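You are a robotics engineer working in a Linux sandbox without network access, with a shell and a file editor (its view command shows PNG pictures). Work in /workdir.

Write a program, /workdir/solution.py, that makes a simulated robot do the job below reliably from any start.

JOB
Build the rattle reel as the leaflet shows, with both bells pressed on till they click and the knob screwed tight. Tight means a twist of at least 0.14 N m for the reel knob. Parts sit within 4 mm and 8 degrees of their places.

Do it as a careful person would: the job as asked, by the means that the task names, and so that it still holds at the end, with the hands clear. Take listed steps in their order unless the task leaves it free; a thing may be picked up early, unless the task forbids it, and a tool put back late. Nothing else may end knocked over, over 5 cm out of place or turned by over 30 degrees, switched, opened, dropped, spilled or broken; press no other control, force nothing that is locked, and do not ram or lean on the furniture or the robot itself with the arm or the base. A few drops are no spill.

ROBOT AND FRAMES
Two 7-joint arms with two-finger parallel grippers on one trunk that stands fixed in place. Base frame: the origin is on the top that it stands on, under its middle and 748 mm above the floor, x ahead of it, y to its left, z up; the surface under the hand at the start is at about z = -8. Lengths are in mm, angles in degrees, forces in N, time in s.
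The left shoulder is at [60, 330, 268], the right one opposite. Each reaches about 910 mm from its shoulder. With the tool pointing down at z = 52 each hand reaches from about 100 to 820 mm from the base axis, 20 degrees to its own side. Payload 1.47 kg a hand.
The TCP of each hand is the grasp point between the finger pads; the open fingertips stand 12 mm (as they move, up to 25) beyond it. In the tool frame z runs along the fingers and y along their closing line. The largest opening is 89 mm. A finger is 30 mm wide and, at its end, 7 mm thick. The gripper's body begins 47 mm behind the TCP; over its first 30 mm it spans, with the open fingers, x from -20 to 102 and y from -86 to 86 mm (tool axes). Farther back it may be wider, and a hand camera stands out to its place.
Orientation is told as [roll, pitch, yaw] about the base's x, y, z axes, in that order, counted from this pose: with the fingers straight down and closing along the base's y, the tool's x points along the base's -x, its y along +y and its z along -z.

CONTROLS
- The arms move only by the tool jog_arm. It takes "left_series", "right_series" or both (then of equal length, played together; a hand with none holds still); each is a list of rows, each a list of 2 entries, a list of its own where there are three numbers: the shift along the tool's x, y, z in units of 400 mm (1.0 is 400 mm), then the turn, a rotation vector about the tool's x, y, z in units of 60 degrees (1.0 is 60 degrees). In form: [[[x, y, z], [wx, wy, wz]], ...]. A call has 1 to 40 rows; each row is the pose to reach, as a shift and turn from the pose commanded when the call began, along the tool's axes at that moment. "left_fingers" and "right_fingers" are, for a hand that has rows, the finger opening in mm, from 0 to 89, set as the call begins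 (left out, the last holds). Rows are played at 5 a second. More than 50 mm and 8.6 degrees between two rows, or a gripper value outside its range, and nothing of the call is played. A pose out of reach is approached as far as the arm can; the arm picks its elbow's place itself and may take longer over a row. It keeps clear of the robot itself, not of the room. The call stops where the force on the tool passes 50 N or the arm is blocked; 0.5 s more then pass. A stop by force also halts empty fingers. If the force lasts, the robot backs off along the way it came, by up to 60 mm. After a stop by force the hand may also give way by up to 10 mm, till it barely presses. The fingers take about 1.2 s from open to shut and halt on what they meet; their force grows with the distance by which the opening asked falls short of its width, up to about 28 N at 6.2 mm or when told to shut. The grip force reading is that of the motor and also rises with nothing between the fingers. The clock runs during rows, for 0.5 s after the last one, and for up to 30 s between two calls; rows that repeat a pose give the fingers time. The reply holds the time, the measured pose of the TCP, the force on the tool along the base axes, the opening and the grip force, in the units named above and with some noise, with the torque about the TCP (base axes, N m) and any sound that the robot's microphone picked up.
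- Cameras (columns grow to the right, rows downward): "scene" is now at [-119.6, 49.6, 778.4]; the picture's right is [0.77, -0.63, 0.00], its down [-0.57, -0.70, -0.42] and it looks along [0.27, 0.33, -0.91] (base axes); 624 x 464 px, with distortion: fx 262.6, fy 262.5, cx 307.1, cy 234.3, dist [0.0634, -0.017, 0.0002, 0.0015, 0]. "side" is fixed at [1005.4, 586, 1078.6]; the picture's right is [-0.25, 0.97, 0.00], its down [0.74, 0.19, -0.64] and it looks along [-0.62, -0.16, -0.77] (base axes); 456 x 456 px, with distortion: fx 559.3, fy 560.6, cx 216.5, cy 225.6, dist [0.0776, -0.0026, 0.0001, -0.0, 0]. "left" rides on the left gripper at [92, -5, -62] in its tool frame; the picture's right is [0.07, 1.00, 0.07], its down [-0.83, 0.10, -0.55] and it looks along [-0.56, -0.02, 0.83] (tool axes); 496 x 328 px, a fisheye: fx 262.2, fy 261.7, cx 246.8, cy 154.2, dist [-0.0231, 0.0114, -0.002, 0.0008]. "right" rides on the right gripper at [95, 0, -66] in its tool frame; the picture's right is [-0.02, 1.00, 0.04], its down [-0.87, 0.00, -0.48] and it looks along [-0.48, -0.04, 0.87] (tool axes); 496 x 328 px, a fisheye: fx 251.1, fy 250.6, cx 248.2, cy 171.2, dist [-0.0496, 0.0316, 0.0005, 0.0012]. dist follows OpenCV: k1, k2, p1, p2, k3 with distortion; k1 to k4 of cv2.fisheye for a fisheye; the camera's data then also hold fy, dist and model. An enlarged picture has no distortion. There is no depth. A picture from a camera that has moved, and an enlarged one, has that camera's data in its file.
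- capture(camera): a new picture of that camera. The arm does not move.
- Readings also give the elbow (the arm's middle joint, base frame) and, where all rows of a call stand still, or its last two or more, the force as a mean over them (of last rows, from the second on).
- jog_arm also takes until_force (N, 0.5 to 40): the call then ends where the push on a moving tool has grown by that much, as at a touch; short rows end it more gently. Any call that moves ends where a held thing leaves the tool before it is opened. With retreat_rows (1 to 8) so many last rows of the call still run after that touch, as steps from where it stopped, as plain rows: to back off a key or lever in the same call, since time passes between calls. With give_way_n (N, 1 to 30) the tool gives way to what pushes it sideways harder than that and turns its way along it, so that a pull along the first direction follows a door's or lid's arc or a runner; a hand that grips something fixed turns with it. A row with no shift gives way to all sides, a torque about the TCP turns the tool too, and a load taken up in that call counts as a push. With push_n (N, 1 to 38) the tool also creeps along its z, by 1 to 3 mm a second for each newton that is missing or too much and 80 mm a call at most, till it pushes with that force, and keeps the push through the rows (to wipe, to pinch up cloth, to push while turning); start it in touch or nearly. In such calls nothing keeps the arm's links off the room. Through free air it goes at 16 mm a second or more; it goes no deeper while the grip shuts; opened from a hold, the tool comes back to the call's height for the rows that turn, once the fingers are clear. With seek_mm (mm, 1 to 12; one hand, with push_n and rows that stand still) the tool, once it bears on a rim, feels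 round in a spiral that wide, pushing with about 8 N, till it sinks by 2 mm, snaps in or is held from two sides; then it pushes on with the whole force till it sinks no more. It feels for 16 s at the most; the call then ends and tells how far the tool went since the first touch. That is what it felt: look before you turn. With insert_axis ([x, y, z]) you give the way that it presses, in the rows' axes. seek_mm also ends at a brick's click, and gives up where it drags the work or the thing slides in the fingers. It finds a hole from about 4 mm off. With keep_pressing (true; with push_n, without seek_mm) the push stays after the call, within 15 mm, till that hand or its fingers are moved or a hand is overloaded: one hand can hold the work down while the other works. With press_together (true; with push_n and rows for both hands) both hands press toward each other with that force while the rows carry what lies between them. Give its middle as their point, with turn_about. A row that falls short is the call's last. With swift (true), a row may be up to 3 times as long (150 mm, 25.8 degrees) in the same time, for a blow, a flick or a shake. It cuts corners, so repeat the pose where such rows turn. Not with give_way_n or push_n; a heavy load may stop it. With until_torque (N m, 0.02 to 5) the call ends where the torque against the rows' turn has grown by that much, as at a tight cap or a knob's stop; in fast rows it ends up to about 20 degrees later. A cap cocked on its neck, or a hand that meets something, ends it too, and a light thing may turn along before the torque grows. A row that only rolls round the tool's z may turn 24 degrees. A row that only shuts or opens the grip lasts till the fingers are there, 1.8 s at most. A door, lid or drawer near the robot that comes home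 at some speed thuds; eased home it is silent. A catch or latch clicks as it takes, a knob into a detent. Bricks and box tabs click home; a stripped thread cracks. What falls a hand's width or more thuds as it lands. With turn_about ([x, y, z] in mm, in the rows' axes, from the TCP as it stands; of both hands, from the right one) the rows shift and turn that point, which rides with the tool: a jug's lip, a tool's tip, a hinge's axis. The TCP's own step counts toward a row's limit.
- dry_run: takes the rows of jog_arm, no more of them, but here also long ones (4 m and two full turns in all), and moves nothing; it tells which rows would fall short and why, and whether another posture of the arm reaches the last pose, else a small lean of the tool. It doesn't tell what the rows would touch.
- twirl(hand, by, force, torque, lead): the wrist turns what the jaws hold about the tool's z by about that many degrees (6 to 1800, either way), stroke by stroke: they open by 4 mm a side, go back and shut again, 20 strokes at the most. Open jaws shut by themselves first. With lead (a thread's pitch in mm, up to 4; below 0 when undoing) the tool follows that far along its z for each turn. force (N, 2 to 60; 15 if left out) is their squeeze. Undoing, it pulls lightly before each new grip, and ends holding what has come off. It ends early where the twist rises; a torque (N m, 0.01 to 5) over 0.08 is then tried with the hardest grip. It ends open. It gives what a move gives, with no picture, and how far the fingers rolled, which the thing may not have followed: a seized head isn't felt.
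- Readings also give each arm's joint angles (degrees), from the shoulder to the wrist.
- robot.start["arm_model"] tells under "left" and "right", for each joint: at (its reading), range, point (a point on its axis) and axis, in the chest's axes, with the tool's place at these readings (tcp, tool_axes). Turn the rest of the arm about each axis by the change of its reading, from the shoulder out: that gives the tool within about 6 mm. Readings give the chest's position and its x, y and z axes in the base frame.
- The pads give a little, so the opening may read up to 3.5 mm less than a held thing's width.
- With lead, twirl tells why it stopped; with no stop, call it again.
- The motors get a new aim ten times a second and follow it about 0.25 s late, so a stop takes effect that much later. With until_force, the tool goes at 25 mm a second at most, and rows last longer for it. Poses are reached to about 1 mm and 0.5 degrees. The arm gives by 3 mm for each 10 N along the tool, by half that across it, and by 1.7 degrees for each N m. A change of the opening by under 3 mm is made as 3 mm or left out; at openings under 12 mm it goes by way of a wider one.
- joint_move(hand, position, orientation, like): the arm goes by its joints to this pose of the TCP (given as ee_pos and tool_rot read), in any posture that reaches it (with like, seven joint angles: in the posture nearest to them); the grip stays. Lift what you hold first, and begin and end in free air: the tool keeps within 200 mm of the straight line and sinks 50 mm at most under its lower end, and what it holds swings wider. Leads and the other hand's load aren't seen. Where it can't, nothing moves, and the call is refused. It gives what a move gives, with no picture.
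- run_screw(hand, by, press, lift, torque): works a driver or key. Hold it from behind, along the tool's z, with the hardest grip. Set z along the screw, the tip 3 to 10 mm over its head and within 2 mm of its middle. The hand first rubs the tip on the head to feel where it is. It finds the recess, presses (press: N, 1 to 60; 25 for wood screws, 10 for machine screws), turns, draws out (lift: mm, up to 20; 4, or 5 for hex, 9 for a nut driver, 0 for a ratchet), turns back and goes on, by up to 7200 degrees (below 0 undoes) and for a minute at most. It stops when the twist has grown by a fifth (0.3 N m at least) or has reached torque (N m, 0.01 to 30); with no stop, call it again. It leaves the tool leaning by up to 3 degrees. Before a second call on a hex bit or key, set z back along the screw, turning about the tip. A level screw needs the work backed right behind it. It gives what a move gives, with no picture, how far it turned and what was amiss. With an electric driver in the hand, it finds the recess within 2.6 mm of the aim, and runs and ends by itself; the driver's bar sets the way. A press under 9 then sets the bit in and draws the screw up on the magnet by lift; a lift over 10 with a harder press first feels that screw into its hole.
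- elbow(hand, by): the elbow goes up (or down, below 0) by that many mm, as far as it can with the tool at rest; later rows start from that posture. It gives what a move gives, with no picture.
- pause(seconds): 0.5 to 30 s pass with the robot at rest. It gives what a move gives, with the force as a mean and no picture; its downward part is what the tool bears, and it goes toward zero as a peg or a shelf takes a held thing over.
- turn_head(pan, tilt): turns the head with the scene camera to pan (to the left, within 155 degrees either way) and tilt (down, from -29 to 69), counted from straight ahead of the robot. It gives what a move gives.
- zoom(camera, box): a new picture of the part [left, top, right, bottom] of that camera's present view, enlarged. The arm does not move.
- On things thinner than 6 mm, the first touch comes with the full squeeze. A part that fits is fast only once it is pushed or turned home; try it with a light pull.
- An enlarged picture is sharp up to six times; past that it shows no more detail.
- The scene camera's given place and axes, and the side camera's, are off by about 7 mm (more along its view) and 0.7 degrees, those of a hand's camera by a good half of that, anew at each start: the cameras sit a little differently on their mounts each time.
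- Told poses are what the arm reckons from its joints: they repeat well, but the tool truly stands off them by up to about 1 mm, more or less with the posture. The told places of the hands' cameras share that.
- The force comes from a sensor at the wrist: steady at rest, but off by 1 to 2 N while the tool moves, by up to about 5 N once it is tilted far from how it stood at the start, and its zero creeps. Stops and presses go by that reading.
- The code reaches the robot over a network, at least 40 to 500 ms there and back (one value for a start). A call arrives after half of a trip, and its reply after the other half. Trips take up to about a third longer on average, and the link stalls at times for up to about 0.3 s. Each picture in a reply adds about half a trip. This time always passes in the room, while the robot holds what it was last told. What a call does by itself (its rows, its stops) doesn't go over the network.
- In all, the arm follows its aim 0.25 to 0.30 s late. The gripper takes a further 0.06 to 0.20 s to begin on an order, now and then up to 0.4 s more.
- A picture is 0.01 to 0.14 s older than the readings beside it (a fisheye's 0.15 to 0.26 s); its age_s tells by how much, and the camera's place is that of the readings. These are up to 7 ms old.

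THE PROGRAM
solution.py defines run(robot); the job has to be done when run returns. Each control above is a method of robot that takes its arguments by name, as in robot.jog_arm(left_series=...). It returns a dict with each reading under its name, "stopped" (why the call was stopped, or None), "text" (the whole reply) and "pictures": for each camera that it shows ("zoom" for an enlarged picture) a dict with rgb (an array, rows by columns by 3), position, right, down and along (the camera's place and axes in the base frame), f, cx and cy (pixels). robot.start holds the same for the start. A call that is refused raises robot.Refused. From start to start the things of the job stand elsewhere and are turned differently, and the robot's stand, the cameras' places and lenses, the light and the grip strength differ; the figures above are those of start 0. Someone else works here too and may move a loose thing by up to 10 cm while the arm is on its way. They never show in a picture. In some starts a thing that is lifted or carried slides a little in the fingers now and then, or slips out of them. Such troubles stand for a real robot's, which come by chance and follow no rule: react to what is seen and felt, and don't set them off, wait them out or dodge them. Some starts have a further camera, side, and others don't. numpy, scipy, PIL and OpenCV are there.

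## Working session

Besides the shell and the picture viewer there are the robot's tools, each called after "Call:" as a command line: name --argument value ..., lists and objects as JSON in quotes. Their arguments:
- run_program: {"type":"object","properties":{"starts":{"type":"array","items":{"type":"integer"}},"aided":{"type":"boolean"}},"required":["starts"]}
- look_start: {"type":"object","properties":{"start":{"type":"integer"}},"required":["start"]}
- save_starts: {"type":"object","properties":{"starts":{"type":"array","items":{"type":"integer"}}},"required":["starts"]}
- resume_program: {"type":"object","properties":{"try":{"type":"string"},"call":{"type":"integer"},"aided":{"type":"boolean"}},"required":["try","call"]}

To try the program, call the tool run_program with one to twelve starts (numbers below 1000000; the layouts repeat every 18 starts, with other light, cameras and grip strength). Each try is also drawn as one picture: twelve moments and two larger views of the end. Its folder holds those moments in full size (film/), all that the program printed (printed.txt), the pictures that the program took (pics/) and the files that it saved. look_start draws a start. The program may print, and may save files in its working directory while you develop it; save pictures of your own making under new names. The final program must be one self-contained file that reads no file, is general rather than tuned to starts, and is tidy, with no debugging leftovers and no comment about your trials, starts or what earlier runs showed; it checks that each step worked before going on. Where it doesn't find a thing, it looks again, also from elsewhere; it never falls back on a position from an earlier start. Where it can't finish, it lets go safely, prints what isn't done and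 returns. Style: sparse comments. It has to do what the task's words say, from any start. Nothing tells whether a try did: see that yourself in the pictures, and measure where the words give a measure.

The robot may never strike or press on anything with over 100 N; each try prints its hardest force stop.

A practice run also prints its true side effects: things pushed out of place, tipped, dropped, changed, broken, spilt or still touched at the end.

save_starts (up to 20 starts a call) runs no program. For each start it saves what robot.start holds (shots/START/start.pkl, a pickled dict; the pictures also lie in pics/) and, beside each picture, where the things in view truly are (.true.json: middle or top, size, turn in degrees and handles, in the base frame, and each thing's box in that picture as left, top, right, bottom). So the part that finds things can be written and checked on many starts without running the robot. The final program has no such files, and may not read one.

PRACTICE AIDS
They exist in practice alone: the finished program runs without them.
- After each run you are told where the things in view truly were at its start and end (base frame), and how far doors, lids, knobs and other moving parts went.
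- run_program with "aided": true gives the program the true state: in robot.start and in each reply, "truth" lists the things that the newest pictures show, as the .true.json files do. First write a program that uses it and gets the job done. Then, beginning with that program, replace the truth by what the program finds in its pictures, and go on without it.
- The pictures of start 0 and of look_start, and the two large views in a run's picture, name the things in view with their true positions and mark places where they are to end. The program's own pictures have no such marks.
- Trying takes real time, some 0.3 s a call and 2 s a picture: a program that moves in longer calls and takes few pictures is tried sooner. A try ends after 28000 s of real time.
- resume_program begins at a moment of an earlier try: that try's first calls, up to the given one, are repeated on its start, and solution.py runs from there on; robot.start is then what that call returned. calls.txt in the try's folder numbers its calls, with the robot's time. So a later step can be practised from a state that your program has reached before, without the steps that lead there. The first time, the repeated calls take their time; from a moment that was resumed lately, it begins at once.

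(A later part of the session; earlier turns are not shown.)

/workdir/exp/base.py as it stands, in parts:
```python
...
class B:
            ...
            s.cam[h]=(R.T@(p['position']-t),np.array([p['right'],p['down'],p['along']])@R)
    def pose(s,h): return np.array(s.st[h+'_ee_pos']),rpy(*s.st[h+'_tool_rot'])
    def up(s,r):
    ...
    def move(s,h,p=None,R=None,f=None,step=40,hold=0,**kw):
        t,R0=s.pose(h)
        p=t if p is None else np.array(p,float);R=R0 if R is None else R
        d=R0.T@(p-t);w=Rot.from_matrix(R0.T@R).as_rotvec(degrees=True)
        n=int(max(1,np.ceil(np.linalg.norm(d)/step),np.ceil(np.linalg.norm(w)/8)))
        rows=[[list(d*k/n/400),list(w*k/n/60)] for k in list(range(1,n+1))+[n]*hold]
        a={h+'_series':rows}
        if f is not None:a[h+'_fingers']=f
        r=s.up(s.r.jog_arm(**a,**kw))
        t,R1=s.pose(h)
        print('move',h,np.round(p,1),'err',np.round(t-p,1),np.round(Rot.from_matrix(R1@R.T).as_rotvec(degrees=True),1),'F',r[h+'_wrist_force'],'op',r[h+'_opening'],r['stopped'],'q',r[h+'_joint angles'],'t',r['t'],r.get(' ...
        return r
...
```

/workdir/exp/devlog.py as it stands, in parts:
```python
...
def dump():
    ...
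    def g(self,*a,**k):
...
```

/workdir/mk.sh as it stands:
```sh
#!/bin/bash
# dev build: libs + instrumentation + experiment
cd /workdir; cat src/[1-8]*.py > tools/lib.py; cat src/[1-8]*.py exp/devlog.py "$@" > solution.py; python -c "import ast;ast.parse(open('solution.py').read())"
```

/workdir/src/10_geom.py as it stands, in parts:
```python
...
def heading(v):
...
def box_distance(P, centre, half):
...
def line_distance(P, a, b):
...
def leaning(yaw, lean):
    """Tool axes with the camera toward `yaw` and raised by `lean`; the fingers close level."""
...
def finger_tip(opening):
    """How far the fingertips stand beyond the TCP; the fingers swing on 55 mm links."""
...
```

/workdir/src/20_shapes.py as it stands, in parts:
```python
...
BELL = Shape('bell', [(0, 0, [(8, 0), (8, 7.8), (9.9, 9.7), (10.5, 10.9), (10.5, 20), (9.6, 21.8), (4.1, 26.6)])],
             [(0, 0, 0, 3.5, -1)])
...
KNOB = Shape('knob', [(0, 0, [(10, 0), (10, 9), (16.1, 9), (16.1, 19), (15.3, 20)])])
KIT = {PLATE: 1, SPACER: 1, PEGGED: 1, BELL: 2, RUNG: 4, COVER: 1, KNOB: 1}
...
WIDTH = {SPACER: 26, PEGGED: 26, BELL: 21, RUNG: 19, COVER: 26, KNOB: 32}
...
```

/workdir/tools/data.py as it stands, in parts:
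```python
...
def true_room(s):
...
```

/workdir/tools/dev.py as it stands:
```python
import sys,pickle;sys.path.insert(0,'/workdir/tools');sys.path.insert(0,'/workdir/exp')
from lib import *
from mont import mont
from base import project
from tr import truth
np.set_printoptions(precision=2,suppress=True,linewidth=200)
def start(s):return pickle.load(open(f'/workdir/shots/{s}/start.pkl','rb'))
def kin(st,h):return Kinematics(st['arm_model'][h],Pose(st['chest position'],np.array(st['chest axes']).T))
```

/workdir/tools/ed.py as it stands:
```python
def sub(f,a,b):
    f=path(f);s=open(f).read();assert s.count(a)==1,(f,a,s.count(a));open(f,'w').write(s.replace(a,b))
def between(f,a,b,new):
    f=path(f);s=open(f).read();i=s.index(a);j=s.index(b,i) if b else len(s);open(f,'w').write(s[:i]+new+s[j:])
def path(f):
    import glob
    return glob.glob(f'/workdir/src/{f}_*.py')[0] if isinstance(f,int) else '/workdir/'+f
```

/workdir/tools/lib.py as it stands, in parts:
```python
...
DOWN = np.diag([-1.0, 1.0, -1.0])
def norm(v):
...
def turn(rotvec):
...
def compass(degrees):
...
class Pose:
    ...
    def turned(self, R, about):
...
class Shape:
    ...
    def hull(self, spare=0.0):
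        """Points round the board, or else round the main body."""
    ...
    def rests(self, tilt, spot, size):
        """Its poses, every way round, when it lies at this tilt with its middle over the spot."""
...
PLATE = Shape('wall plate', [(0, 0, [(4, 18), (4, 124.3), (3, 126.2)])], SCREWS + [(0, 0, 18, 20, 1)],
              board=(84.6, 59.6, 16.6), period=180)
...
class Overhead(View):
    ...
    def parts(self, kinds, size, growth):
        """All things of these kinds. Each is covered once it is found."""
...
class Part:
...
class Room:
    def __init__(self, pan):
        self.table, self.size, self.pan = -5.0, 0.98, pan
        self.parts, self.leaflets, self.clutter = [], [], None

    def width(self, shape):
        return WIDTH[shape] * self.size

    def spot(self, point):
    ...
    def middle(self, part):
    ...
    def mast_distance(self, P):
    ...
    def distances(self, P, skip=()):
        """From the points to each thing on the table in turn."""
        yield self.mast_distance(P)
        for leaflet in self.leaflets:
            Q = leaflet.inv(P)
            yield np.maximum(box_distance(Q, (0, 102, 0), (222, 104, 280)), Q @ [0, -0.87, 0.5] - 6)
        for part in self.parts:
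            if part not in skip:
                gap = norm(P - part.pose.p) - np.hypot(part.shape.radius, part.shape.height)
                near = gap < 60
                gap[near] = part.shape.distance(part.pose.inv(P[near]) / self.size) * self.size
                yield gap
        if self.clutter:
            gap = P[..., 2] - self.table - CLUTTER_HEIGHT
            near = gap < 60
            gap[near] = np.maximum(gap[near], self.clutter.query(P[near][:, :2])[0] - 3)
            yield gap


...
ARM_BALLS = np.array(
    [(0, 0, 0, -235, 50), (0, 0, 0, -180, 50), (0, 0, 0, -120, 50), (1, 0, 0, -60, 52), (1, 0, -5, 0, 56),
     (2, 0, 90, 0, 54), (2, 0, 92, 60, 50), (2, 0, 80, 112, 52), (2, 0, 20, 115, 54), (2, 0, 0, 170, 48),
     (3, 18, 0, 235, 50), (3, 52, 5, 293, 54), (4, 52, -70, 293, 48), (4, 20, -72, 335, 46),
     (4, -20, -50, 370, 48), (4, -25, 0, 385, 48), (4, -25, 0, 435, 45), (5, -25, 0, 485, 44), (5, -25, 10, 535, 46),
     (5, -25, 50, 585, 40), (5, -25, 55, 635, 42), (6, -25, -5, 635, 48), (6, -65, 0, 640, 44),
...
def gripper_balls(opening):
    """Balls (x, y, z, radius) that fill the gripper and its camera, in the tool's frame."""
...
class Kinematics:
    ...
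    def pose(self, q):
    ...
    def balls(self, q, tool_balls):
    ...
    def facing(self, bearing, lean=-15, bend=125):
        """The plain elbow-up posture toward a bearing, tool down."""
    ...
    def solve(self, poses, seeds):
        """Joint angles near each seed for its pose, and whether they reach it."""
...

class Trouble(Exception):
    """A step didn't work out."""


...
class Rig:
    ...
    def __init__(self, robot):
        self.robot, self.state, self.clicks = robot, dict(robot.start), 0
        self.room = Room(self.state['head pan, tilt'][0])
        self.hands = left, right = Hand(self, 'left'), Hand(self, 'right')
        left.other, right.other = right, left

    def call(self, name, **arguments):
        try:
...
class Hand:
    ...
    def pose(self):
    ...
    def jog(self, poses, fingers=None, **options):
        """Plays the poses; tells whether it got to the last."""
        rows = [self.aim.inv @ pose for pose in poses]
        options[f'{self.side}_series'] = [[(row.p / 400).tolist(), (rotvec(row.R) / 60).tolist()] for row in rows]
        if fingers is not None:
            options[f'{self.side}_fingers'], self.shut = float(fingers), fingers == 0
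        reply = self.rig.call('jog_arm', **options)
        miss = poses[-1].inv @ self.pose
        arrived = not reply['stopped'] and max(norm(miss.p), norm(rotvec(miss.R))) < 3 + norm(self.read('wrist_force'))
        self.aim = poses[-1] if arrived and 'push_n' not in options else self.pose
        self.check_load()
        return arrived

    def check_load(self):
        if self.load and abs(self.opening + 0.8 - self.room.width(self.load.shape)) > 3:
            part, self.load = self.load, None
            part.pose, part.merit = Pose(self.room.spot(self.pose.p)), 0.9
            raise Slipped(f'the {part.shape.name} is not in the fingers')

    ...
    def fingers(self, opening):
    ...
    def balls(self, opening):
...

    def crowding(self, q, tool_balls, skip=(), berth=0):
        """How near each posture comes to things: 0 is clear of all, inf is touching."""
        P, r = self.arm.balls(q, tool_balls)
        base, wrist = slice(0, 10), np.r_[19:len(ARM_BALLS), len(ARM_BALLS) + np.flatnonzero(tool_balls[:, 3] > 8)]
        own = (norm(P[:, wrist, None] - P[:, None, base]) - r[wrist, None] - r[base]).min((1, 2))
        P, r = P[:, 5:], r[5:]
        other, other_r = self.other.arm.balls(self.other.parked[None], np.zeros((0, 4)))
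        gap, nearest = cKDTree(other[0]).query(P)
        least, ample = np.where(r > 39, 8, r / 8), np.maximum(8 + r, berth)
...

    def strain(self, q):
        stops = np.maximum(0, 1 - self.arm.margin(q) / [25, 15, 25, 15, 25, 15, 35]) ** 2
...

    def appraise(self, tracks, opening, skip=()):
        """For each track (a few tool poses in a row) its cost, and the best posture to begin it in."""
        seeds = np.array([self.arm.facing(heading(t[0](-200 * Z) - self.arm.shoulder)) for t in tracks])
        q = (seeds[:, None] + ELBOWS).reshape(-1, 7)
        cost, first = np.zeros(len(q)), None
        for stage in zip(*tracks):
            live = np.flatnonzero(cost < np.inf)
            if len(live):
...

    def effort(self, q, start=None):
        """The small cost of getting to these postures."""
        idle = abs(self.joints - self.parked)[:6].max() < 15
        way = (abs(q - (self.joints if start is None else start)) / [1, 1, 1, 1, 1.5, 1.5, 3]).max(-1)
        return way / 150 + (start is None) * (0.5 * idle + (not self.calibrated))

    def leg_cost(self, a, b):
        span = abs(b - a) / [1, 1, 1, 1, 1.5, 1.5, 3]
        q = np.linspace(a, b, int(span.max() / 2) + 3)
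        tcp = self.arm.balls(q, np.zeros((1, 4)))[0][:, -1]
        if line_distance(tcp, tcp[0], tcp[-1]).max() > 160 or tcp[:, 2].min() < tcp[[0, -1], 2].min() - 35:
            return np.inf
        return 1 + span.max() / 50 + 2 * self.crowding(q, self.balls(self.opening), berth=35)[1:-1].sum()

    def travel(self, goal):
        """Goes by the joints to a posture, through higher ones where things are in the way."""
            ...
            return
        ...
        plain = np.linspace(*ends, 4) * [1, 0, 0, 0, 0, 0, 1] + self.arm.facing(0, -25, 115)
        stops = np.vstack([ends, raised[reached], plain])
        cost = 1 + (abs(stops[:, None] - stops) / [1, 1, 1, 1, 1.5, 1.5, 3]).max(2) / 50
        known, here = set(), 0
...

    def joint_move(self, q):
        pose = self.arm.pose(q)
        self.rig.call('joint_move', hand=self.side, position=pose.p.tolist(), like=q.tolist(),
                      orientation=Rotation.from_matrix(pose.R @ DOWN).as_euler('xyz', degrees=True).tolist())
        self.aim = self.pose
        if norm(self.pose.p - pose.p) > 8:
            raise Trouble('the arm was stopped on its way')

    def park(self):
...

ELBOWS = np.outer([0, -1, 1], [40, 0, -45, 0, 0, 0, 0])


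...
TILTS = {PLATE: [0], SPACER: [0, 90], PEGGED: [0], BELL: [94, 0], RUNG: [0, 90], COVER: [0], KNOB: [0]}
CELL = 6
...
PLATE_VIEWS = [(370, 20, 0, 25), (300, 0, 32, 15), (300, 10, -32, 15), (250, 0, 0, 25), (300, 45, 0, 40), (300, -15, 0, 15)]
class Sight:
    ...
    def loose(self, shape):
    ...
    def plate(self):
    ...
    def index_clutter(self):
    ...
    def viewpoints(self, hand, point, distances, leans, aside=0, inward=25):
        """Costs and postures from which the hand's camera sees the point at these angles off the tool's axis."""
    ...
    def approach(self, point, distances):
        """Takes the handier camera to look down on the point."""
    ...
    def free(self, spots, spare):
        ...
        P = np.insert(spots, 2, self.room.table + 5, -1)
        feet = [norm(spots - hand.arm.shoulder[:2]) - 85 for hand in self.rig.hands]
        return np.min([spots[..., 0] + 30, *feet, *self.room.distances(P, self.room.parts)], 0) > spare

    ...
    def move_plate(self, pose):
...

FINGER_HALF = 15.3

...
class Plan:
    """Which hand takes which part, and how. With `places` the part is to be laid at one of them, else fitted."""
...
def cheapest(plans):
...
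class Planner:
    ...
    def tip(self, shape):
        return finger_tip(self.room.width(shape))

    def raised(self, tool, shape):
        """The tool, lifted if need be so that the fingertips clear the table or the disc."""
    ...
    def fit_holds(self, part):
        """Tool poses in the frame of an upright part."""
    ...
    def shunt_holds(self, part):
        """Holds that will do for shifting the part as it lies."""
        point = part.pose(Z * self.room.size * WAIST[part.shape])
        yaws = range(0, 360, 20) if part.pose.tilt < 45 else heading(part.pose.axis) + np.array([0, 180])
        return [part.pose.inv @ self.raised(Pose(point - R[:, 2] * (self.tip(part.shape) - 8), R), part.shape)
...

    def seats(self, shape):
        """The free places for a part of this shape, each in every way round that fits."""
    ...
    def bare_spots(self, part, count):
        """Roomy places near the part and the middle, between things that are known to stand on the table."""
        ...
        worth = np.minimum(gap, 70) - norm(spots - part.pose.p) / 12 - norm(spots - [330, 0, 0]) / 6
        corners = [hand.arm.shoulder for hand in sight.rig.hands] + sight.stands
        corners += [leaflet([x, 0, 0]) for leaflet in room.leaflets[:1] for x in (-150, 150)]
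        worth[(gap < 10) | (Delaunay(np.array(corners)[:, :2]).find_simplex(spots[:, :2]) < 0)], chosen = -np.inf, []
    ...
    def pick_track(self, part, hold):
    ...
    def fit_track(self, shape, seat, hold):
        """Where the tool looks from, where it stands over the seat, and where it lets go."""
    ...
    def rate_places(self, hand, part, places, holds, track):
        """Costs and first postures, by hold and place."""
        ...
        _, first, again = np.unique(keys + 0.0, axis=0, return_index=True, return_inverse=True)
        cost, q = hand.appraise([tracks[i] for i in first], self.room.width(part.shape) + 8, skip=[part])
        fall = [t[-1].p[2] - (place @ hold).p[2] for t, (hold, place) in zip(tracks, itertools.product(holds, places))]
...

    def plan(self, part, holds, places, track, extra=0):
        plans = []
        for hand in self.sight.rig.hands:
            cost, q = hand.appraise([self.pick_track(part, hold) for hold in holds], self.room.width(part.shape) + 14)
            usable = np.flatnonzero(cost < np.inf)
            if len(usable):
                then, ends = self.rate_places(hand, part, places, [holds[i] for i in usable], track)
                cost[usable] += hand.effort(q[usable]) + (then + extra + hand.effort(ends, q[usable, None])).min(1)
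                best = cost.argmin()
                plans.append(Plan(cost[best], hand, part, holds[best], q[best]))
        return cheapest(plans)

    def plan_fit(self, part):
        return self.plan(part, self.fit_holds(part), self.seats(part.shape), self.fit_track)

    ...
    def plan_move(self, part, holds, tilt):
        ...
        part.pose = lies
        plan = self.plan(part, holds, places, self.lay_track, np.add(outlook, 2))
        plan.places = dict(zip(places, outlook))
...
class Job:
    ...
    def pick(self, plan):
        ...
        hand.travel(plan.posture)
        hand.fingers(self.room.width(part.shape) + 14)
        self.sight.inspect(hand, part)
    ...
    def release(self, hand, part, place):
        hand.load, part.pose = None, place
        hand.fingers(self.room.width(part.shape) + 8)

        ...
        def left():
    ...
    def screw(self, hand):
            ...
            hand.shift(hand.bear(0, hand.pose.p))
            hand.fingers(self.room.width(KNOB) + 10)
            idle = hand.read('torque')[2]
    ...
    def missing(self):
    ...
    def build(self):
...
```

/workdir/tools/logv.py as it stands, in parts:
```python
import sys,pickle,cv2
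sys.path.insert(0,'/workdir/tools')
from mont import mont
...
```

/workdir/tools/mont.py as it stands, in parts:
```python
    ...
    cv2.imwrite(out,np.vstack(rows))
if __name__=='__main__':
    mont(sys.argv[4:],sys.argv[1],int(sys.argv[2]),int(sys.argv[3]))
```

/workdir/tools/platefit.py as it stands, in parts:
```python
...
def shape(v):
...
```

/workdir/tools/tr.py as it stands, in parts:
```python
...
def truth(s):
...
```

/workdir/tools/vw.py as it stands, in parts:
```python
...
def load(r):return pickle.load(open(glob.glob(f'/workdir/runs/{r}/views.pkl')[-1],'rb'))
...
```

```bash
cd /workdir && cat > tools/fake.py <<'EOF'
"""kinematic dry run of the planner: fake.py 'layouts' [shuffle seed] [v]"""
import os;os.environ['OMP_NUM_THREADS']=os.environ['OPENBLAS_NUM_THREADS']='1'
import sys;sys.path.insert(0,'/workdir/tools')
from data import *
import lib,time,traceback
class Sim:
    Refused=KeyError
    def __init__(s,n):s.start=start(n);s.log=[]
    def rep(s,h,q,op=None):
        p=h.arm.pose(q);r={'stopped':None,'text':'',h.side+'_joint angles':list(q),h.side+'_ee_pos':list(p.p),h.side+'_tool_rot':Rotation.from_matrix(p.R@DOWN).as_euler('xyz',degrees=True)}
        if op is not None:r[h.side+'_opening']=op if op else s.w
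        return r
    def joint_move(s,hand,like,**k):return s.rep(s.rig.hands[hand=='right'],like)
    def jog_arm(s,**k):
        h=s.rig.hands['right_series' in k];q=h.joints;bad=None
        for p,w in k[h.side+'_series']:
            (n,),(ok,)=h.arm.solve([h.aim@Pose(np.array(p)*400,turn(np.array(w)*60))],[q])
            if not ok or abs(n-q).max()>60:bad='short';s.log.append('SHORT@'+[f.name for f in traceback.extract_stack() if f.name not in('jog','line','shift','call','jog_arm')][-1]);break
            q=n
        return dict(s.rep(h,q,k.get(h.side+'_fingers')),stopped=bad)
def one(a):
    n,seed=a;sim=Sim(n);job=Job(sim);sim.rig=job.rig;sg=job.sight;room=job.room;T=true_room(n);rng=np.random.default_rng(seed*100+n);log=sim.log
    lib.print=lambda *a:log.append('!'+' '.join(map(str,a)))
    if seed:
        for p in T.parts:
            if p.shape is PLATE and rng.random()<.6:continue
            for _ in range(50):
                spot=T.spot(T.middle(p))+compass(rng.uniform(0,360))*rng.uniform(30,100)
                tilt=round(p.pose.tilt) if rng.random()<.75 else rng.choice(TILTS[p.shape])
                new=p.shape.rests(tilt,spot,T.size)[0].turned(turn(Z*rng.uniform(0,360)),spot)
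                if min(d.min() for d in T.distances(new(p.shape.hull()),[p]))>25 and spot[0]>30 and min(norm(spot[:2]-[60,y]) for y in(330,-330))>120+p.shape.radius:p.pose=new;break
    def survey():
        for h in job.rig.hands:h.park()
        room.parts[:]=T.parts;room.leaflets=T.leaflets;room.size=T.size;room.table=T.table;sg.cells[:]=0
        for t in truth(n):
            if t['name'].startswith('decoy'):sg.cells[norm(sg.places-t['centre'][:2])<45]=1
        sg.index_clutter()
        for p in room.parts:p.merit=.8
    def cal(h,g):
        k=0
        for d,l,a,i in PLATE_VIEWS:
            c,q=sg.viewpoints(h,g(30*Z),(d,d+50),(l,l/2+10),a,i)
            if c.min()<np.inf:h.travel(q[c.argmin()]);k+=1
        h.calibrated=True;sg.move_plate(g);sg.stands.append(g.p);log.append(f'cal{h.side[0]}{k}')
    def insp(h,p):p.merit=1;sg.stands.append(p.pose.p)
    sg.survey=survey;sg.calibrate=cal;sg.secure_plate=lambda:cal(sg.approach(sg.plate.pose(30*Z),(430,360)),sg.plate.pose);sg.inspect=insp
    sg.watch_load=sg.watch_reel=sg.scout=lambda *a:None;sg.is_seated=lambda *a:True
    job.press=job.start_thread=job.screw=lambda *a:True
    _p=job.pick
    def pick(p):
        sim.w=room.width(p.part.shape)-.8;t=p.part.pose@p.hold
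        log.append(f"{p.part.shape.name[:2]}{'~' if p.places else ''}{p.hand.side[0].upper()}{np.degrees(np.arcsin(t.R[2,0])):.0f}:{p.cost:.0f}".replace('-0:','0:'));_p(p)
    job.pick=pick;t=time.process_time()
    try:job.build()
    except Exception:log.append(traceback.format_exc()[-700:])
    out=[x for i,x in enumerate(log) if not i or x!=log[i-1] or x[0]!='!']
    print(n,seed,'%.0fs'%(time.process_time()-t),'OK' if not job.missing() else'FAIL',' '.join(out)[:900],flush=True)
if __name__=='__main__':
    from multiprocessing import Pool
    with Pool(2) as P:P.map(one,[(n,s) for s in(eval(sys.argv[2]) if len(sys.argv)>2 else[0]) for n in eval(sys.argv[1])],1)
EOF
python tools/fake.py 'range(18)'
```

```text
1 0 24s OK calr6 spR38:4 peR38:3 call6 be~L-30:13 beL0:3 be~L0:17 be~L50:10 beL0:3 ruL0:2 ruL0:2 ruL0:2 ru~L-25:5 ruL0:2 coR0:4 knR0:1
2 0 19s OK call6 spL38:4 peL38:3 be~L-30:9 beL0:3 calr6 be~R-42:9 beR0:3 ruR0:2 ruR0:2 ruR0:2 ruR0:3 coR0:3 knR0:1
3 0 25s OK call6 spL38:3 peL38:5 be~L-42:10 beL0:3 be~L0:14 be~L-42:8 beL0:3 ruL0:2 ruL0:2 ruL0:2 ru~L-25:6 ruL0:2 coL0:2 knL0:4
4 0 80s FAIL calr6 sp~R-25:9 spR38:3 peR38:3 be~R-30:13 beR0:3 !Setback: no hand gets at the bell
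5 0 41s OK call6 spL38:3 peL38:4 be~L0:11 be~L50:7 beL0:3 be~L0:12 be~L-36:7 beL0:3 ruL0:2 ruL0:2 ruL0:3 ruL0:4 co~L-25:6 coL0:1 knL0:4
6 0 30s OK calr6 spR38:5 peR38:4 be~R-42:9 beR0:3 be~R28:13 be~R-42:8 beR0:3 ruR0:2 ruR0:2 ruR0:3 ruR0:3 coR0:3 call6 knL0:3
7 0 21s OK calr6 spR38:3 peR38:4 be~R-42:9 beR0:3 be~R-36:10 beR0:3 ruR0:2 ruR0:2 ruR0:5 ru~R-25:6 ruR0:2 call6 coL0:3 knL0:1
8 0 30s OK calr6 spR38:4 peR38:4 call6 be~L-42:8 beL0:3 be~L0:14 be~L-42:8 beL0:3 ruL0:2 ruL0:2 ruL0:2 ruL0:3 coL0:2 knL0:4
9 0 16s OK call6 spL38:5 peL38:4 be~L-42:8 beL0:3 be~L-42:15 beL0:5 ruL0:2 ruL0:2 ruL0:3 ruL0:6 coL0:9 knL0:1
10 0 28s OK call6 spL38:3 peL38:3 calr6 be~R-42:11 beR0:3 be~R-42:13 beR0:3 ruR0:2 ruR0:2 ruR0:3 ru~R-25:7 ruR0:2 co~L-25:6 coL0:2 knL0:1
Still running in the background as job /tmp/bash_jobs.1000/fa51a17994b9 (pid 3222)./workdir/tools/lib.py:1285: RuntimeWarning: overflow encountered in multiply
  bare = cv2.distanceTransform(np.uint8(sight.cells < 0.25), cv2.DIST_L2, 3) * CELL
```

```bash
cd /workdir && kill -- -$(cat /tmp/bash_jobs.1000/fa51a17994b9/pid); python - <<'EOF'
import sys;sys.path.insert(0,'/workdir/tools')
from ed import *
sub('tools/fake.py',"    job.pick=pick;t=","""    _a=job.advance
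    def adv(s):
        if time.process_time()-t>75 or sum(x[0]=='!' for x in log)>3:raise TimeoutError
        _a(s)
    job.advance=adv
    job.pick=pick;t=""")
sub('tools/fake.py',"    except Exception:","    except TimeoutError:log.append('TIMEOUT');pickle.dump([(p.shape.name,p.pose.p,p.pose.R,p.fitted) for p in room.parts],open(f'/tmp/stuck{n}_{seed}.pkl','wb'))\n    except Exception:")
EOF
timeout 550 python tools/fake.py '[0,11,12,13,14,15,16,17]' 2>&1 | grep -v -i 'overflow\|bare ='; python tools/tr.py 4 11
```

```text
11 0 75s FAIL call6 spL38:4 peL38:4 be~L-42:13 beL0:6 be~L-25:16 be~L-25:14 be~L-25:14 be~L-25:14 be~L-25:14 be~L-25:14 be~L-25:14 be~L-25:14 be~L-25:14 be~L-25:14 TIMEOUT
0 0 83s FAIL call6 spL38:4 peL38:4 be~L-30:12 beL0:4 calr3 be~R-25:12 be~R-25:11 be~R-25:11 be~R-25:11 be~R-25:11 be~R-25:11 be~R-25:11 be~R-25:11 be~R-25:11 TIMEOUT
12 0 21s OK calr6 spR38:5 peR38:4 be~R-42:8 beR0:3 be~R-36:12 beR0:3 ruR0:2 ruR0:2 ru~R-25:5 ruR0:2 ru~R-25:7 ruR0:2 call6 coL0:2 knL0:2
13 0 33s FAIL calr6 spR38:4 peR38:4 be~R-36:13 beR0:4 !Setback: no hand gets at the bell TIMEOUT
14 0 24s OK calr6 spR38:6 peR38:4 call6 be~L-36:14 beL0:3 be~L0:14 be~L-42:9 beL0:3 ruL0:2 ruL0:2 ruL0:2 ruR0:3 coR0:2 knR0:1
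16 0 25s OK calr6 spR38:3 peR38:4 be~R-42:9 beR0:3 be~R-25:12 be~R-42:8 beR0:3 ruR0:2 ruR0:2 ruR0:2 ruR0:4 coR0:3 knR0:1
17 0 1s FAIL !Setback: no free way for the arm TIMEOUT
15 0 50s FAIL calr6 spR38:3 peR38:4 be~R-25:13 be~R-30:7 beR0:3 !Setback: no hand gets at the bell TIMEOUT
== 4 [388.8, 45.9, 301.1] [422.2, -481.4, 263.2] [7.6, 68.0] ['scene', 'right', 'left', 'side']
axle spacer[4,83,6]26x26x14 y-22; cover disc[333,330,12]107x107x26 y67; decoy b[371,-522]; decoy l[570,-701]; decoy w[178,-426]; decoy w[277,-443]; pegged disc[152,196,14]107x107x30 y-89; knob[71,-72,9]32x32x20 y163; leaflet[528,-23,137]438x201x277 y-86; rung[231,-218,29]19x19x60 y143; rung[331,-122,29]19x19x60 y-54; rung[337,-77,29]19x19x60 y70; rung[346,-204,29]19x19x60 y151; wall plate[246,-28,61]169x119x125 y-89; bell[141,-197,9]21x21x26 y109 T94; bell[194,-308,9]21x21x26 y-89 T94
== 11 [68.6, 730.3, 296.7] [463.0, 16.7, 339.7] [47.1, 58.4] ['scene', 'right', 'left', 'side']
axle spacer[273,425,-2]25x25x13 y84; cover disc[118,658,4]104x104x25 y-171; decoy b[413,-58]; decoy w[217,-46]; decoy w[318,-7]; pegged disc[456,629,6]104x104x29 y11; knob[184,451,2]31x31x20 y87; leaflet[573,281,117]397x182x251 y-82; rung[71,223,21]18x18x58 y-50; rung[87,137,21]18x18x58 y75; rung[151,414,21]18x18x58 y167; rung[393,216,21]18x18x58 y-171; wall plate[231,280,52]164x116x121 y-90; bell[334,456,2]20x20x26 y-92 T94; bell[366,295,2]20x20x26 y-127 T94
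```

```bash
cd /workdir && cat > tools/stuck.py <<'EOF'
import sys;sys.path.insert(0,'/workdir/tools')
from fake import *
def stuck(n,seed=0):
    sim=Sim(n);job=Job(sim);sim.rig=job.rig;sg=job.sight;room=job.room;T=true_room(n)
    room.leaflets=T.leaflets;room.size=T.size;room.table=T.table;sg.cells[:]=0
    for t in truth(n):
        if t['name'].startswith('decoy'):sg.cells[norm(sg.places-t['centre'][:2])<45]=1
    sg.index_clutter()
    for name,p,R,f in pickle.load(open(f'/tmp/stuck{n}_{seed}.pkl','rb')):
        q=Part([s for s in KIT if s.name==name][0],Pose(p,R));q.fitted=f;room.parts.append(q);sg.stands.append(p)
    return job
def why(h,tool,op,skip=()):
    out=[]
    seeds=h.arm.facing(heading(tool(-200*Z)-h.arm.shoulder))+ELBOWS
    q,ok=h.arm.solve([tool]*len(seeds),seeds)
    for a,o in zip(q,ok):
        if not o:out.append('IK');continue
        tb=gripper_balls(op);(P,),r=h.arm.balls(a[None],tb);names=['mast']+['leaf']*len(h.room.leaflets)+[p.shape.name for p in h.room.parts if p not in skip]+['clutter']
        least=np.where(r>39,8,r/8);hit=[f'{n}@{(d-r-least)[5:].argmin()+5}:{(d-r-least)[5:].min():.0f}' for n,d in zip(names,h.room.distances(P,skip)) if (d-r-least)[5:].min()<0]
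        if (P[5:,2]-r[5:]-(least*(r>5))[5:]<h.room.table).any():hit.append('table')
        c=h.crowding(a[None],tb,skip)[0];out.append(','.join(hit) or('self/other' if c==np.inf else'%.1f+%.1f'%(3*c,h.strain(a[None])[0])))
    return out
EOF
cat > /tmp/s.py <<'EOF'
import sys;sys.path.insert(0,'/workdir/tools')
from stuck import *
from collections import Counter
for n in(11,0):
    job=stuck(n);P=job.planner;b=job.sight.loose(BELL)[0];print(n,job.room.middle(b),np.round(P.bare_spots(b,4)).tolist())
    b.pose=Pose(P.bare_spots(b,4)[0]);hold=P.fit_holds(b)[0]
    for h in job.rig.hands:
        print(h.side,P.seats(BELL)[0].p,Counter(w.split(':')[0] for s in P.seats(BELL) for w in why(h,P.fit_track(BELL,s,hold)[-1],29,[b])).most_common(6))
for n in(4,13,15):
    job=stuck(n);P=job.planner;b=job.sight.loose(BELL)[0];print(n,job.room.middle(b),heading(b.pose.axis),job.sight.plate.pose.p)
    for h in job.rig.hands:
        print(h.side,[why(h,b.pose@k,35)[0] for k in P.shunt_holds(b)])
job=stuck(4);job=Job(Sim(17))
for h in job.rig.hands:print(h.joints,h.parked,h.pose.p)
print(job.room.pan)
EOF
python /tmp/s.py 2>&1 | grep -v -i 'overflow\|bare ='
```

```text
11 [371.   303.     2.56] [[371.0, 303.0, -8.0], [353.0, 123.0, -8.0], [245.0, 105.0, -8.0], [425.0, 69.0, -8.0], [371.0, 303.0, -8.0]]
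left [208.28 302.72  31.64] [('IK', 72)]
right [208.28 302.72  31.64] [('mast@11', 23), ('self/other', 12), ('pegged disc@46', 6), ('pegged disc@89', 6), ('pegged disc@26', 4), ('IK', 3)]
0 [245.    87.     2.62] [[245.0, 87.0, -8.0], [335.0, 69.0, -8.0], [245.0, 87.0, -8.0], [101.0, -129.0, -8.0], [173.0, -183.0, -8.0]]
left [236.96 395.36  32.76] [('self/other', 17), ('pegged disc@89', 6), ('pegged disc@109', 6), ('pegged disc@46', 6), ('pegged disc@26', 4), ('pegged disc@27', 3)]
right [236.96 395.36  32.76] [('IK', 72)]
Traceback (most recent call last):
  File "/tmp/s.py", line 10, in <module>
    job=stuck(n);P=job.planner;b=job.sight.loose(BELL)[0];print(n,job.room.middle(b),heading(b.pose.axis),job.sight.plate.pose.p)
  File "/workdir/tools/stuck.py", line 9, in stuck
    for name,p,R,f in pickle.load(open(f'/tmp/stuck{n}_{seed}.pkl','rb')):
                                  ~~~~^^^^^^^^^^^^^^^^^^^^^^^^^^^^^^^^^^
FileNotFoundError: [Errno 2] No such file or directory: '/tmp/stuck4_0.pkl'
```

```bash
cd /workdir && cat > /tmp/s.py <<'EOF'
import sys;sys.path.insert(0,'/workdir/tools')
from stuck import *
from collections import Counter
job=stuck(11);h=job.rig.hands[0];print(h.arm.low,h.arm.high);job.room.parts[:]=[]
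rng=np.random.default_rng(0)
for z in(60,150):
  for d in(120,140,160,180,200,230):
    tool=Pose(h.arm.shoulder*[1,1,0]+d*compass(-10)+z*Z,leaning(-10,0))
    seeds=rng.uniform(h.arm.low,h.arm.high,(1500,7));q,ok=h.arm.solve([tool]*len(seeds),seeds);q=q[ok]
    c=h.crowding(q,gripper_balls(29))*3+h.strain(q) if len(q) else np.array([]);i=np.argsort(c)[:2]
    print(z,d,len(q),(c<99).sum(),[(round(c[k],1),q[k].round().astype(int).tolist()) for k in i])
for n in(13,15):
    job=stuck(n);P=job.planner;b=job.sight.loose(BELL)[0];print(n,job.room.middle(b),heading(b.pose.axis),job.sight.plate.pose.p)
    for h in job.rig.hands:
        print(h.side,[why(h,b.pose@k,35)[0] for k in P.shunt_holds(b)])
job=Job(Sim(17))
for h in job.rig.hands:print(h.joints,h.parked,h.pose.p)
print(job.room.pan)
EOF
python /tmp/s.py 2>&1 | grep -v -i 'overflow\|bare =' | sed 's/np.float64//g'
```

```text
[-175. -116. -175.   -3. -175.  -95. -175.] [175. 118. 175. 181. 175. 178. 175.]
60 120 378 221 [((4.6), [63, -27, -36, 171, 152, -35, -137]), ((4.6), [64, -28, -37, 171, 151, -35, -135])]
60 140 359 203 [((2.4), [78, -29, -49, 169, 143, -38, -126]), ((2.4), [75, -27, -47, 168, 146, -36, -130])]
60 160 365 251 [((1.8), [96, -40, -63, 168, 128, -47, -109]), ((1.8), [98, -44, -65, 168, 125, -50, -106])]
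60 180 918 350 [((1.5), [109, -66, -74, 168, 110, -69, -93]), ((1.5), [111, -71, -75, 168, 108, -75, -91])]
60 200 900 484 [((1.4), [114, -77, -78, 165, 104, -81, -92]), ((1.4), [113, -75, -78, 164, 105, -78, -92])]
60 230 975 717 [((1.4), [116, -76, -81, 158, 103, -80, -95]), ((1.4), [75, -97, -79, 168, -81, 99, 54])]
150 120 959 520 [((3.4), [92, -63, -40, 167, 143, -73, -107]), ((3.4), [91, -63, -39, 167, 144, -73, -107])]
150 140 947 635 [((1.9), [102, -69, -47, 166, 136, -79, -99]), ((1.9), [102, -69, -47, 166, 136, -79, -99])]
150 160 993 667 [((1.1), [69, -102, -46, 172, -48, 108, 52]), ((1.1), [69, -102, -46, 172, -48, 108, 52])]
150 180 959 650 [((0.6), [75, -101, -50, 169, -52, 108, 55]), ((0.6), [73, -100, -50, 169, -52, 107, 54])]
150 200 992 805 [((0.4), [65, -83, -49, 168, -48, 91, 46]), ((0.4), [65, -83, -49, 168, -48, 91, 45])]
150 230 981 830 [((0.1), [10, -47, 0, 168, 0, 59, 0]), ((0.1), [11, -47, -1, 168, -1, 59, 0])]
13 [ 328. -111.   10.] -171.0 [292.    -4.    -0.13]
left ['wall plate@51:-4', 'wall plate@117:-4', 'wall plate@51:-2', 'wall plate@114:-2', 'wall plate@54:-2', 'wall plate@117:-2']
right ['wall plate@51:-4', 'wall plate@117:-4', 'wall plate@51:-2', 'wall plate@114:-2', 'wall plate@54:-2', 'wall plate@117:-2']
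15 [292. 101.   3.] -36.0 [248.    -8.    -7.13]
left ['wall plate@54:-2', 'wall plate@114:-2', 'wall plate@46:-0', 'IK', 'wall plate@54:-2', 'IK']
right ['wall plate@54:-2', 'wall plate@114:-2', 'wall plate@46:-0', 'wall plate@114:-2', 'wall plate@54:-2', 'wall plate@89:-1']
[  69.2  -37.3  -42.6  132.2  -24.9   78.2 -141.7] [-95. -10.   0. 100.   0.  90.   0.] [395.1 241.2 276.5]
[  33.3   -5.5   -4.2  120.1   -0.4   65.4 -150.7] [-95. -10.   0. 100.   0.  90.   0.] [ 448.3 -115.4  245.2]
-2.8
```

```bash
cd /workdir && python - <<'EOF'
import sys;sys.path.insert(0,'/workdir/tools')
from ed import *
between(60,'    def crowding(','    def strain(','''    def crowding(self, q, tool_balls, skip=(), passing=False):
        """How near each posture comes to things: 0 is clear of all, inf is touching. In passing it may start too near."""
        P, r = self.arm.balls(q, tool_balls)
        base, wrist = slice(0, 10), np.r_[19:len(ARM_BALLS), len(ARM_BALLS) + np.flatnonzero(tool_balls[:, 3] > 8)]
        own = (norm(P[:, wrist, None] - P[:, None, base]) - r[wrist, None] - r[base]).min((1, 2))
        P, r = P[:, 5:], r[5:]
        other, other_r = self.other.arm.balls(self.other.parked[None], np.zeros((0, 4)))
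        gap, nearest = cKDTree(other[0]).query(P)
        least, ample = np.where(r > 39, 8, r / 8), np.maximum(8 + r, 35 * passing)
        near = [(1 - (d - r - least) / ample).max(1)
                for d in itertools.chain([gap - other_r[nearest] - 10], self.room.distances(P, (*skip, self.load)))]
        above = (P[..., 2] - r - least * (r > 5)).min(1) - self.room.table
        near = np.maximum(np.array(near + [1 - (own - 10) / 40, 1 - 2 * above]), 0)
        return np.where((near > np.maximum(1, passing * near[:, :1] + 0.01)).any(0), np.inf, (near ** 2).sum(0))

''')
sub(60,"self.balls(self.opening), berth=35)[1:-1].sum()","self.balls(self.opening), passing=True)[1:-1].sum()")
sub(60,'''        q = (seeds[:, None] + ELBOWS).reshape(-1, 7)
        cost, first = np.zeros(len(q)), None
''','''        cramped = np.array([norm((t[-1](-200 * Z) - self.arm.shoulder)[:2]) < 230 for t in tracks])
        q, first = (seeds[:, None] + ELBOWS).reshape(-1, 7), None
        cost = np.where(ELBOWS[:, 4] == 0, 0, np.where(cramped, 1, np.inf)[:, None]).ravel()
''')
between(60,'\nELBOWS =',None,'\n')
sub(60,'''class Trouble(''','''# Departures from the plain posture: the elbow swung aside, and the wrist flipped to work close to the arm's foot.
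ELBOWS = np.array([[0, 0, 0, 0, 0, 0, 0], [40, 0, -45, 0, 0, 0, 0], [-40, 0, 45, 0, 0, 0, 0],
                   [70, -15, -52, 42, 140, -110, 0], [-70, -15, 52, 42, -140, -110, 0]])


class Trouble(''')
sub(60,'''        left.other, right.other = right, left
''','''        left.other, right.other = right, left
        self.room.feet = [hand.arm.shoulder * [1, 1, 0] for hand in self.hands]
''')
sub(45,"self.parts, self.leaflets, self.clutter = [], [], None","self.parts, self.leaflets, self.feet, self.clutter = [], [], [], None")
sub(45,"        yield self.mast_distance(P)\n","        yield self.mast_distance(P)\n        yield np.min([box_distance(P, foot, (76, 70, 16)) for foot in self.feet], 0)\n")
sub(45,'''    def width(self, shape):
        return WIDTH[shape] * self.size
''','''    def width(self, shape, hold):
        return (WIDTH[shape] if abs(hold.R[2, 1]) < 0.7 else shape.height) * self.size
''')
sub(70,'''        feet = [norm(spots - hand.arm.shoulder[:2]) - 85 for hand in self.rig.hands]
        return np.min([spots[..., 0] + 30, *feet, *self''','''        return np.min([spots[..., 0] + 30, *self''')
sub(60,"self.room.width(self.load.shape)","self.room.width(self.load.shape, self.grip.inv)")
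sub(80,"finger_tip(self.room.width(shape))","finger_tip(WIDTH[shape] * self.room.size)")
sub(80,"+ np.array([0, 180])","+ np.arange(0, 360, 90)")
sub(80,"corners = [hand.arm.shoulder for hand in sight.rig.hands] + sight.stands\n        corners += [","corners = room.feet + sight.stands + [")
sub(80,"np.uint8(sight.cells < 0.25), cv2.DIST_L2, 3) * CELL","np.uint8(sight.cells < 0.25), cv2.DIST_L2, 3).clip(0, 99) * CELL")
sub(80,"self.room.width(part.shape) + 8, skip=[part])","self.room.width(part.shape, holds[0]) + GAPE, skip=[part])")
between(80,'    def plan(self','    def plan_fit','''    def plan(self, part, holds, places, track, extra=0):
        plans, widths = [], [self.room.width(part.shape, hold) for hold in holds]
        for hand, width in itertools.product(self.sight.rig.hands, set(widths)):
            alike = [hold for hold, w in zip(holds, widths) if w == width]
            cost, q = hand.appraise([self.pick_track(part, hold) for hold in alike], width + GAPE)
            usable = np.flatnonzero(cost < np.inf)
            if len(usable):
                then, ends = self.rate_places(hand, part, places, [alike[i] for i in usable], track)
                cost[usable] += hand.effort(q[usable]) + (then + extra + hand.effort(ends, q[usable, None])).min(1)
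                best = cost.argmin()
                plans.append(Plan(cost[best] + 2 * (width != widths[0]), hand, part, alike[best], q[best]))
        return cheapest(plans)

''')
sub(80,"FINGER_HALF = 15.3","FINGER_HALF, GAPE = 15.3, 9")
sub(80,"hand.fingers(self.room.width(part.shape) + 14)","hand.fingers(self.room.width(part.shape, plan.hold) + GAPE)")
sub(80,"hand.fingers(self.room.width(part.shape) + 8)","hand.fingers(hand.opening + GAPE)")
sub(80,"hand.fingers(self.room.width(KNOB) + 10)","hand.fingers(hand.opening + GAPE + 2)")
sub(80,"np.add(outlook, 2))","np.add(outlook, 4))")
sub('tools/fake.py',"room.width(p.part.shape)","room.width(p.part.shape,p.hold)")
sub('tools/fake.py',"rng=np.random","T.feet=room.feet;rng=np.random")
sub('tools/stuck.py',"['mast']","['mast','feet']")
EOF
./mk.sh; timeout 570 python tools/fake.py '[0,11,4,9,13,15,17,5]' 2>&1
```

```text
0 0 16s FAIL call6 spL38:4 peL38:3 be~L-30:14 beL0:4 calr3 be~R-30:19 beL0:10 !Setback: no free way for the arm beL0:8 !Setback: no free way for the arm beL0:8 !Setback: no free way for the arm beL0:8 !Setback: no free way for the arm TIMEOUT
11 0 26s FAIL call6 spL38:5 peL38:4 be~L-42:16 beL0:7 be~L-25:18 be~L-42:18 beL0:9 ruL0:4 !Setback: no free way for the arm ruL0:4 !Setback: no free way for the arm ruL0:4 !Setback: no free way for the arm ruL0:4 !Setback: no free way for the arm TIMEOUT
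9 0 17s FAIL call6 spL38:5 peL38:4 be~L-42:10 beL0:4 be~L-42:17 beL0:5 ruL0:2 ruL0:3 ruL0:3 ruL0:6 coL0:8 !Setback: no free way for the arm coL0:8 !Setback: no free way for the arm coL0:8 !Setback: no free way for the arm coL0:8 !Setback: no free way for the arm TIMEOUT
4 0 29s OK calr6 sp~R-25:12 spR38:4 peR38:3 be~R-30:15 beR0:5 be~R-25:21 be~R56:13 beR0:3 ruR0:2 ruR0:2 ruR0:3 call6 ruL0:4 coL0:2 knR0:5
13 0 15s OK calr6 spR38:5 peR38:4 be~R-36:16 beR0:5 be~R-30:17 beR0:4 ruR0:3 ruR0:3 ruR0:5 ruR0:8 coR0:2 knR0:3
17 0 17s OK call6 spL38:3 peL38:4 be~L50:11 beL0:3 be~L50:12 beL0:3 ruL0:2 ruL0:2 ruL0:3 ruL0:4 coL0:2 knL0:1
15 0 52s OK calr6 spR38:4 peR38:4 be~R-25:16 be~R-30:10 beR0:4 be~R0:17 be~R-36:10 beR0:4 ruR0:2 ruR0:2 ruR0:3 ruR0:3 coR0:2 knR0:2
5 0 53s OK call6 spL38:3 peL38:4 be~L0:14 be~L-36:10 beL0:4 be~L0:15 be~L-30:10 beL0:4 ruL0:2 ruL0:2 ruL0:3 ruL0:4 co~L-25:8 coL0:2 knL0:4
```

```bash
cd /workdir && python - <<'EOF'
import sys;sys.path.insert(0,'/workdir/tools')
from ed import *
sub(60,"np.where(cramped, 1, np.inf)","np.where(cramped, 3, np.inf)")
between(60,'    def leg_cost(','    def travel(','''    def leg_cost(self, a, b):
        span = (abs(b - a) / PACE).max()
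        return 1 + span / 50 + 2 * self.crowding(np.linspace(a, b, int(span / 2) + 3), self.balls(self.opening), passing=True)[1:-1].sum()

''')
sub(60,"(abs(q - (self.joints if start is None else start)) / [1, 1, 1, 1, 1.5, 1.5, 3])","(abs(q - (self.joints if start is None else start)) / PACE)")
sub(60,"stops) / [1, 1, 1, 1, 1.5, 1.5, 3])","stops) / PACE)")
sub(60,"-140, -110, 0]])\n","-140, -110, 0]])\nPACE = np.array([1, 1, 1, 1, 1.5, 1.5, 3])\n")
sub(60,'''        stops = np.vstack([ends, raised[reached], plain])
''','''        wide = [[self.arm.facing(heading(self.arm.pose(q).p - self.arm.shoulder))[0], -25, 0, 115, *wrist, q[6]]
                for q in ends if q[5] < 0 for wrist in ((0, 90), (160 * np.sign(q[4]), -80))]
        stops = np.vstack([ends, raised[reached], plain, *wide])
''')
sub(60,'''    def joint_move(self, q):
''','''    def joint_move(self, q):
        tcp = self.arm.balls(np.linspace(self.joints, q, 20), np.zeros((1, 4)))[0][:, -1]
        if line_distance(tcp, tcp[0], tcp[-1]).max() > 130 or tcp[:, 2].min() < tcp[[0, -1], 2].min() - 30:
            self.joint_move((self.joints + q) / 2)
            return self.joint_move(q)
''')
EOF
./mk.sh; timeout 570 python tools/fake.py '[0,11,9,1]' 2>&1
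```

```text
0 0 28s OK call6 spL38:4 peL38:3 be~L-30:14 beL0:4 calr3 be~R-30:21 beL0:12 ruL0:3 ruL0:3 ruL0:5 ruL0:12 coL0:5 knL0:2
11 0 40s OK call6 spL38:5 peL38:4 be~L-42:16 beL0:7 be~L-25:18 be~L-42:20 beL0:11 ruL0:4 calr6 ruR0:8 !Setback: the rung is not where it seemed to be ru~L-25:18 ruL0:9 calr6 ru~R-25:19 ruL0:11 coL0:6 knL0:11
9 0 19s OK call6 spL38:5 peL38:4 be~L-42:10 beL0:4 be~L-42:17 beL0:5 ruL0:2 ruL0:3 ruL0:3 ruL0:6 coL0:9 knL0:2
1 0 28s OK calr6 spR38:4 peR38:3 call6 be~L-30:16 beL0:4 be~L0:19 be~L50:13 beL0:4 ruL0:2 ruL0:2 ruL0:3 ruR0:11 coR0:3 knR0:1
```

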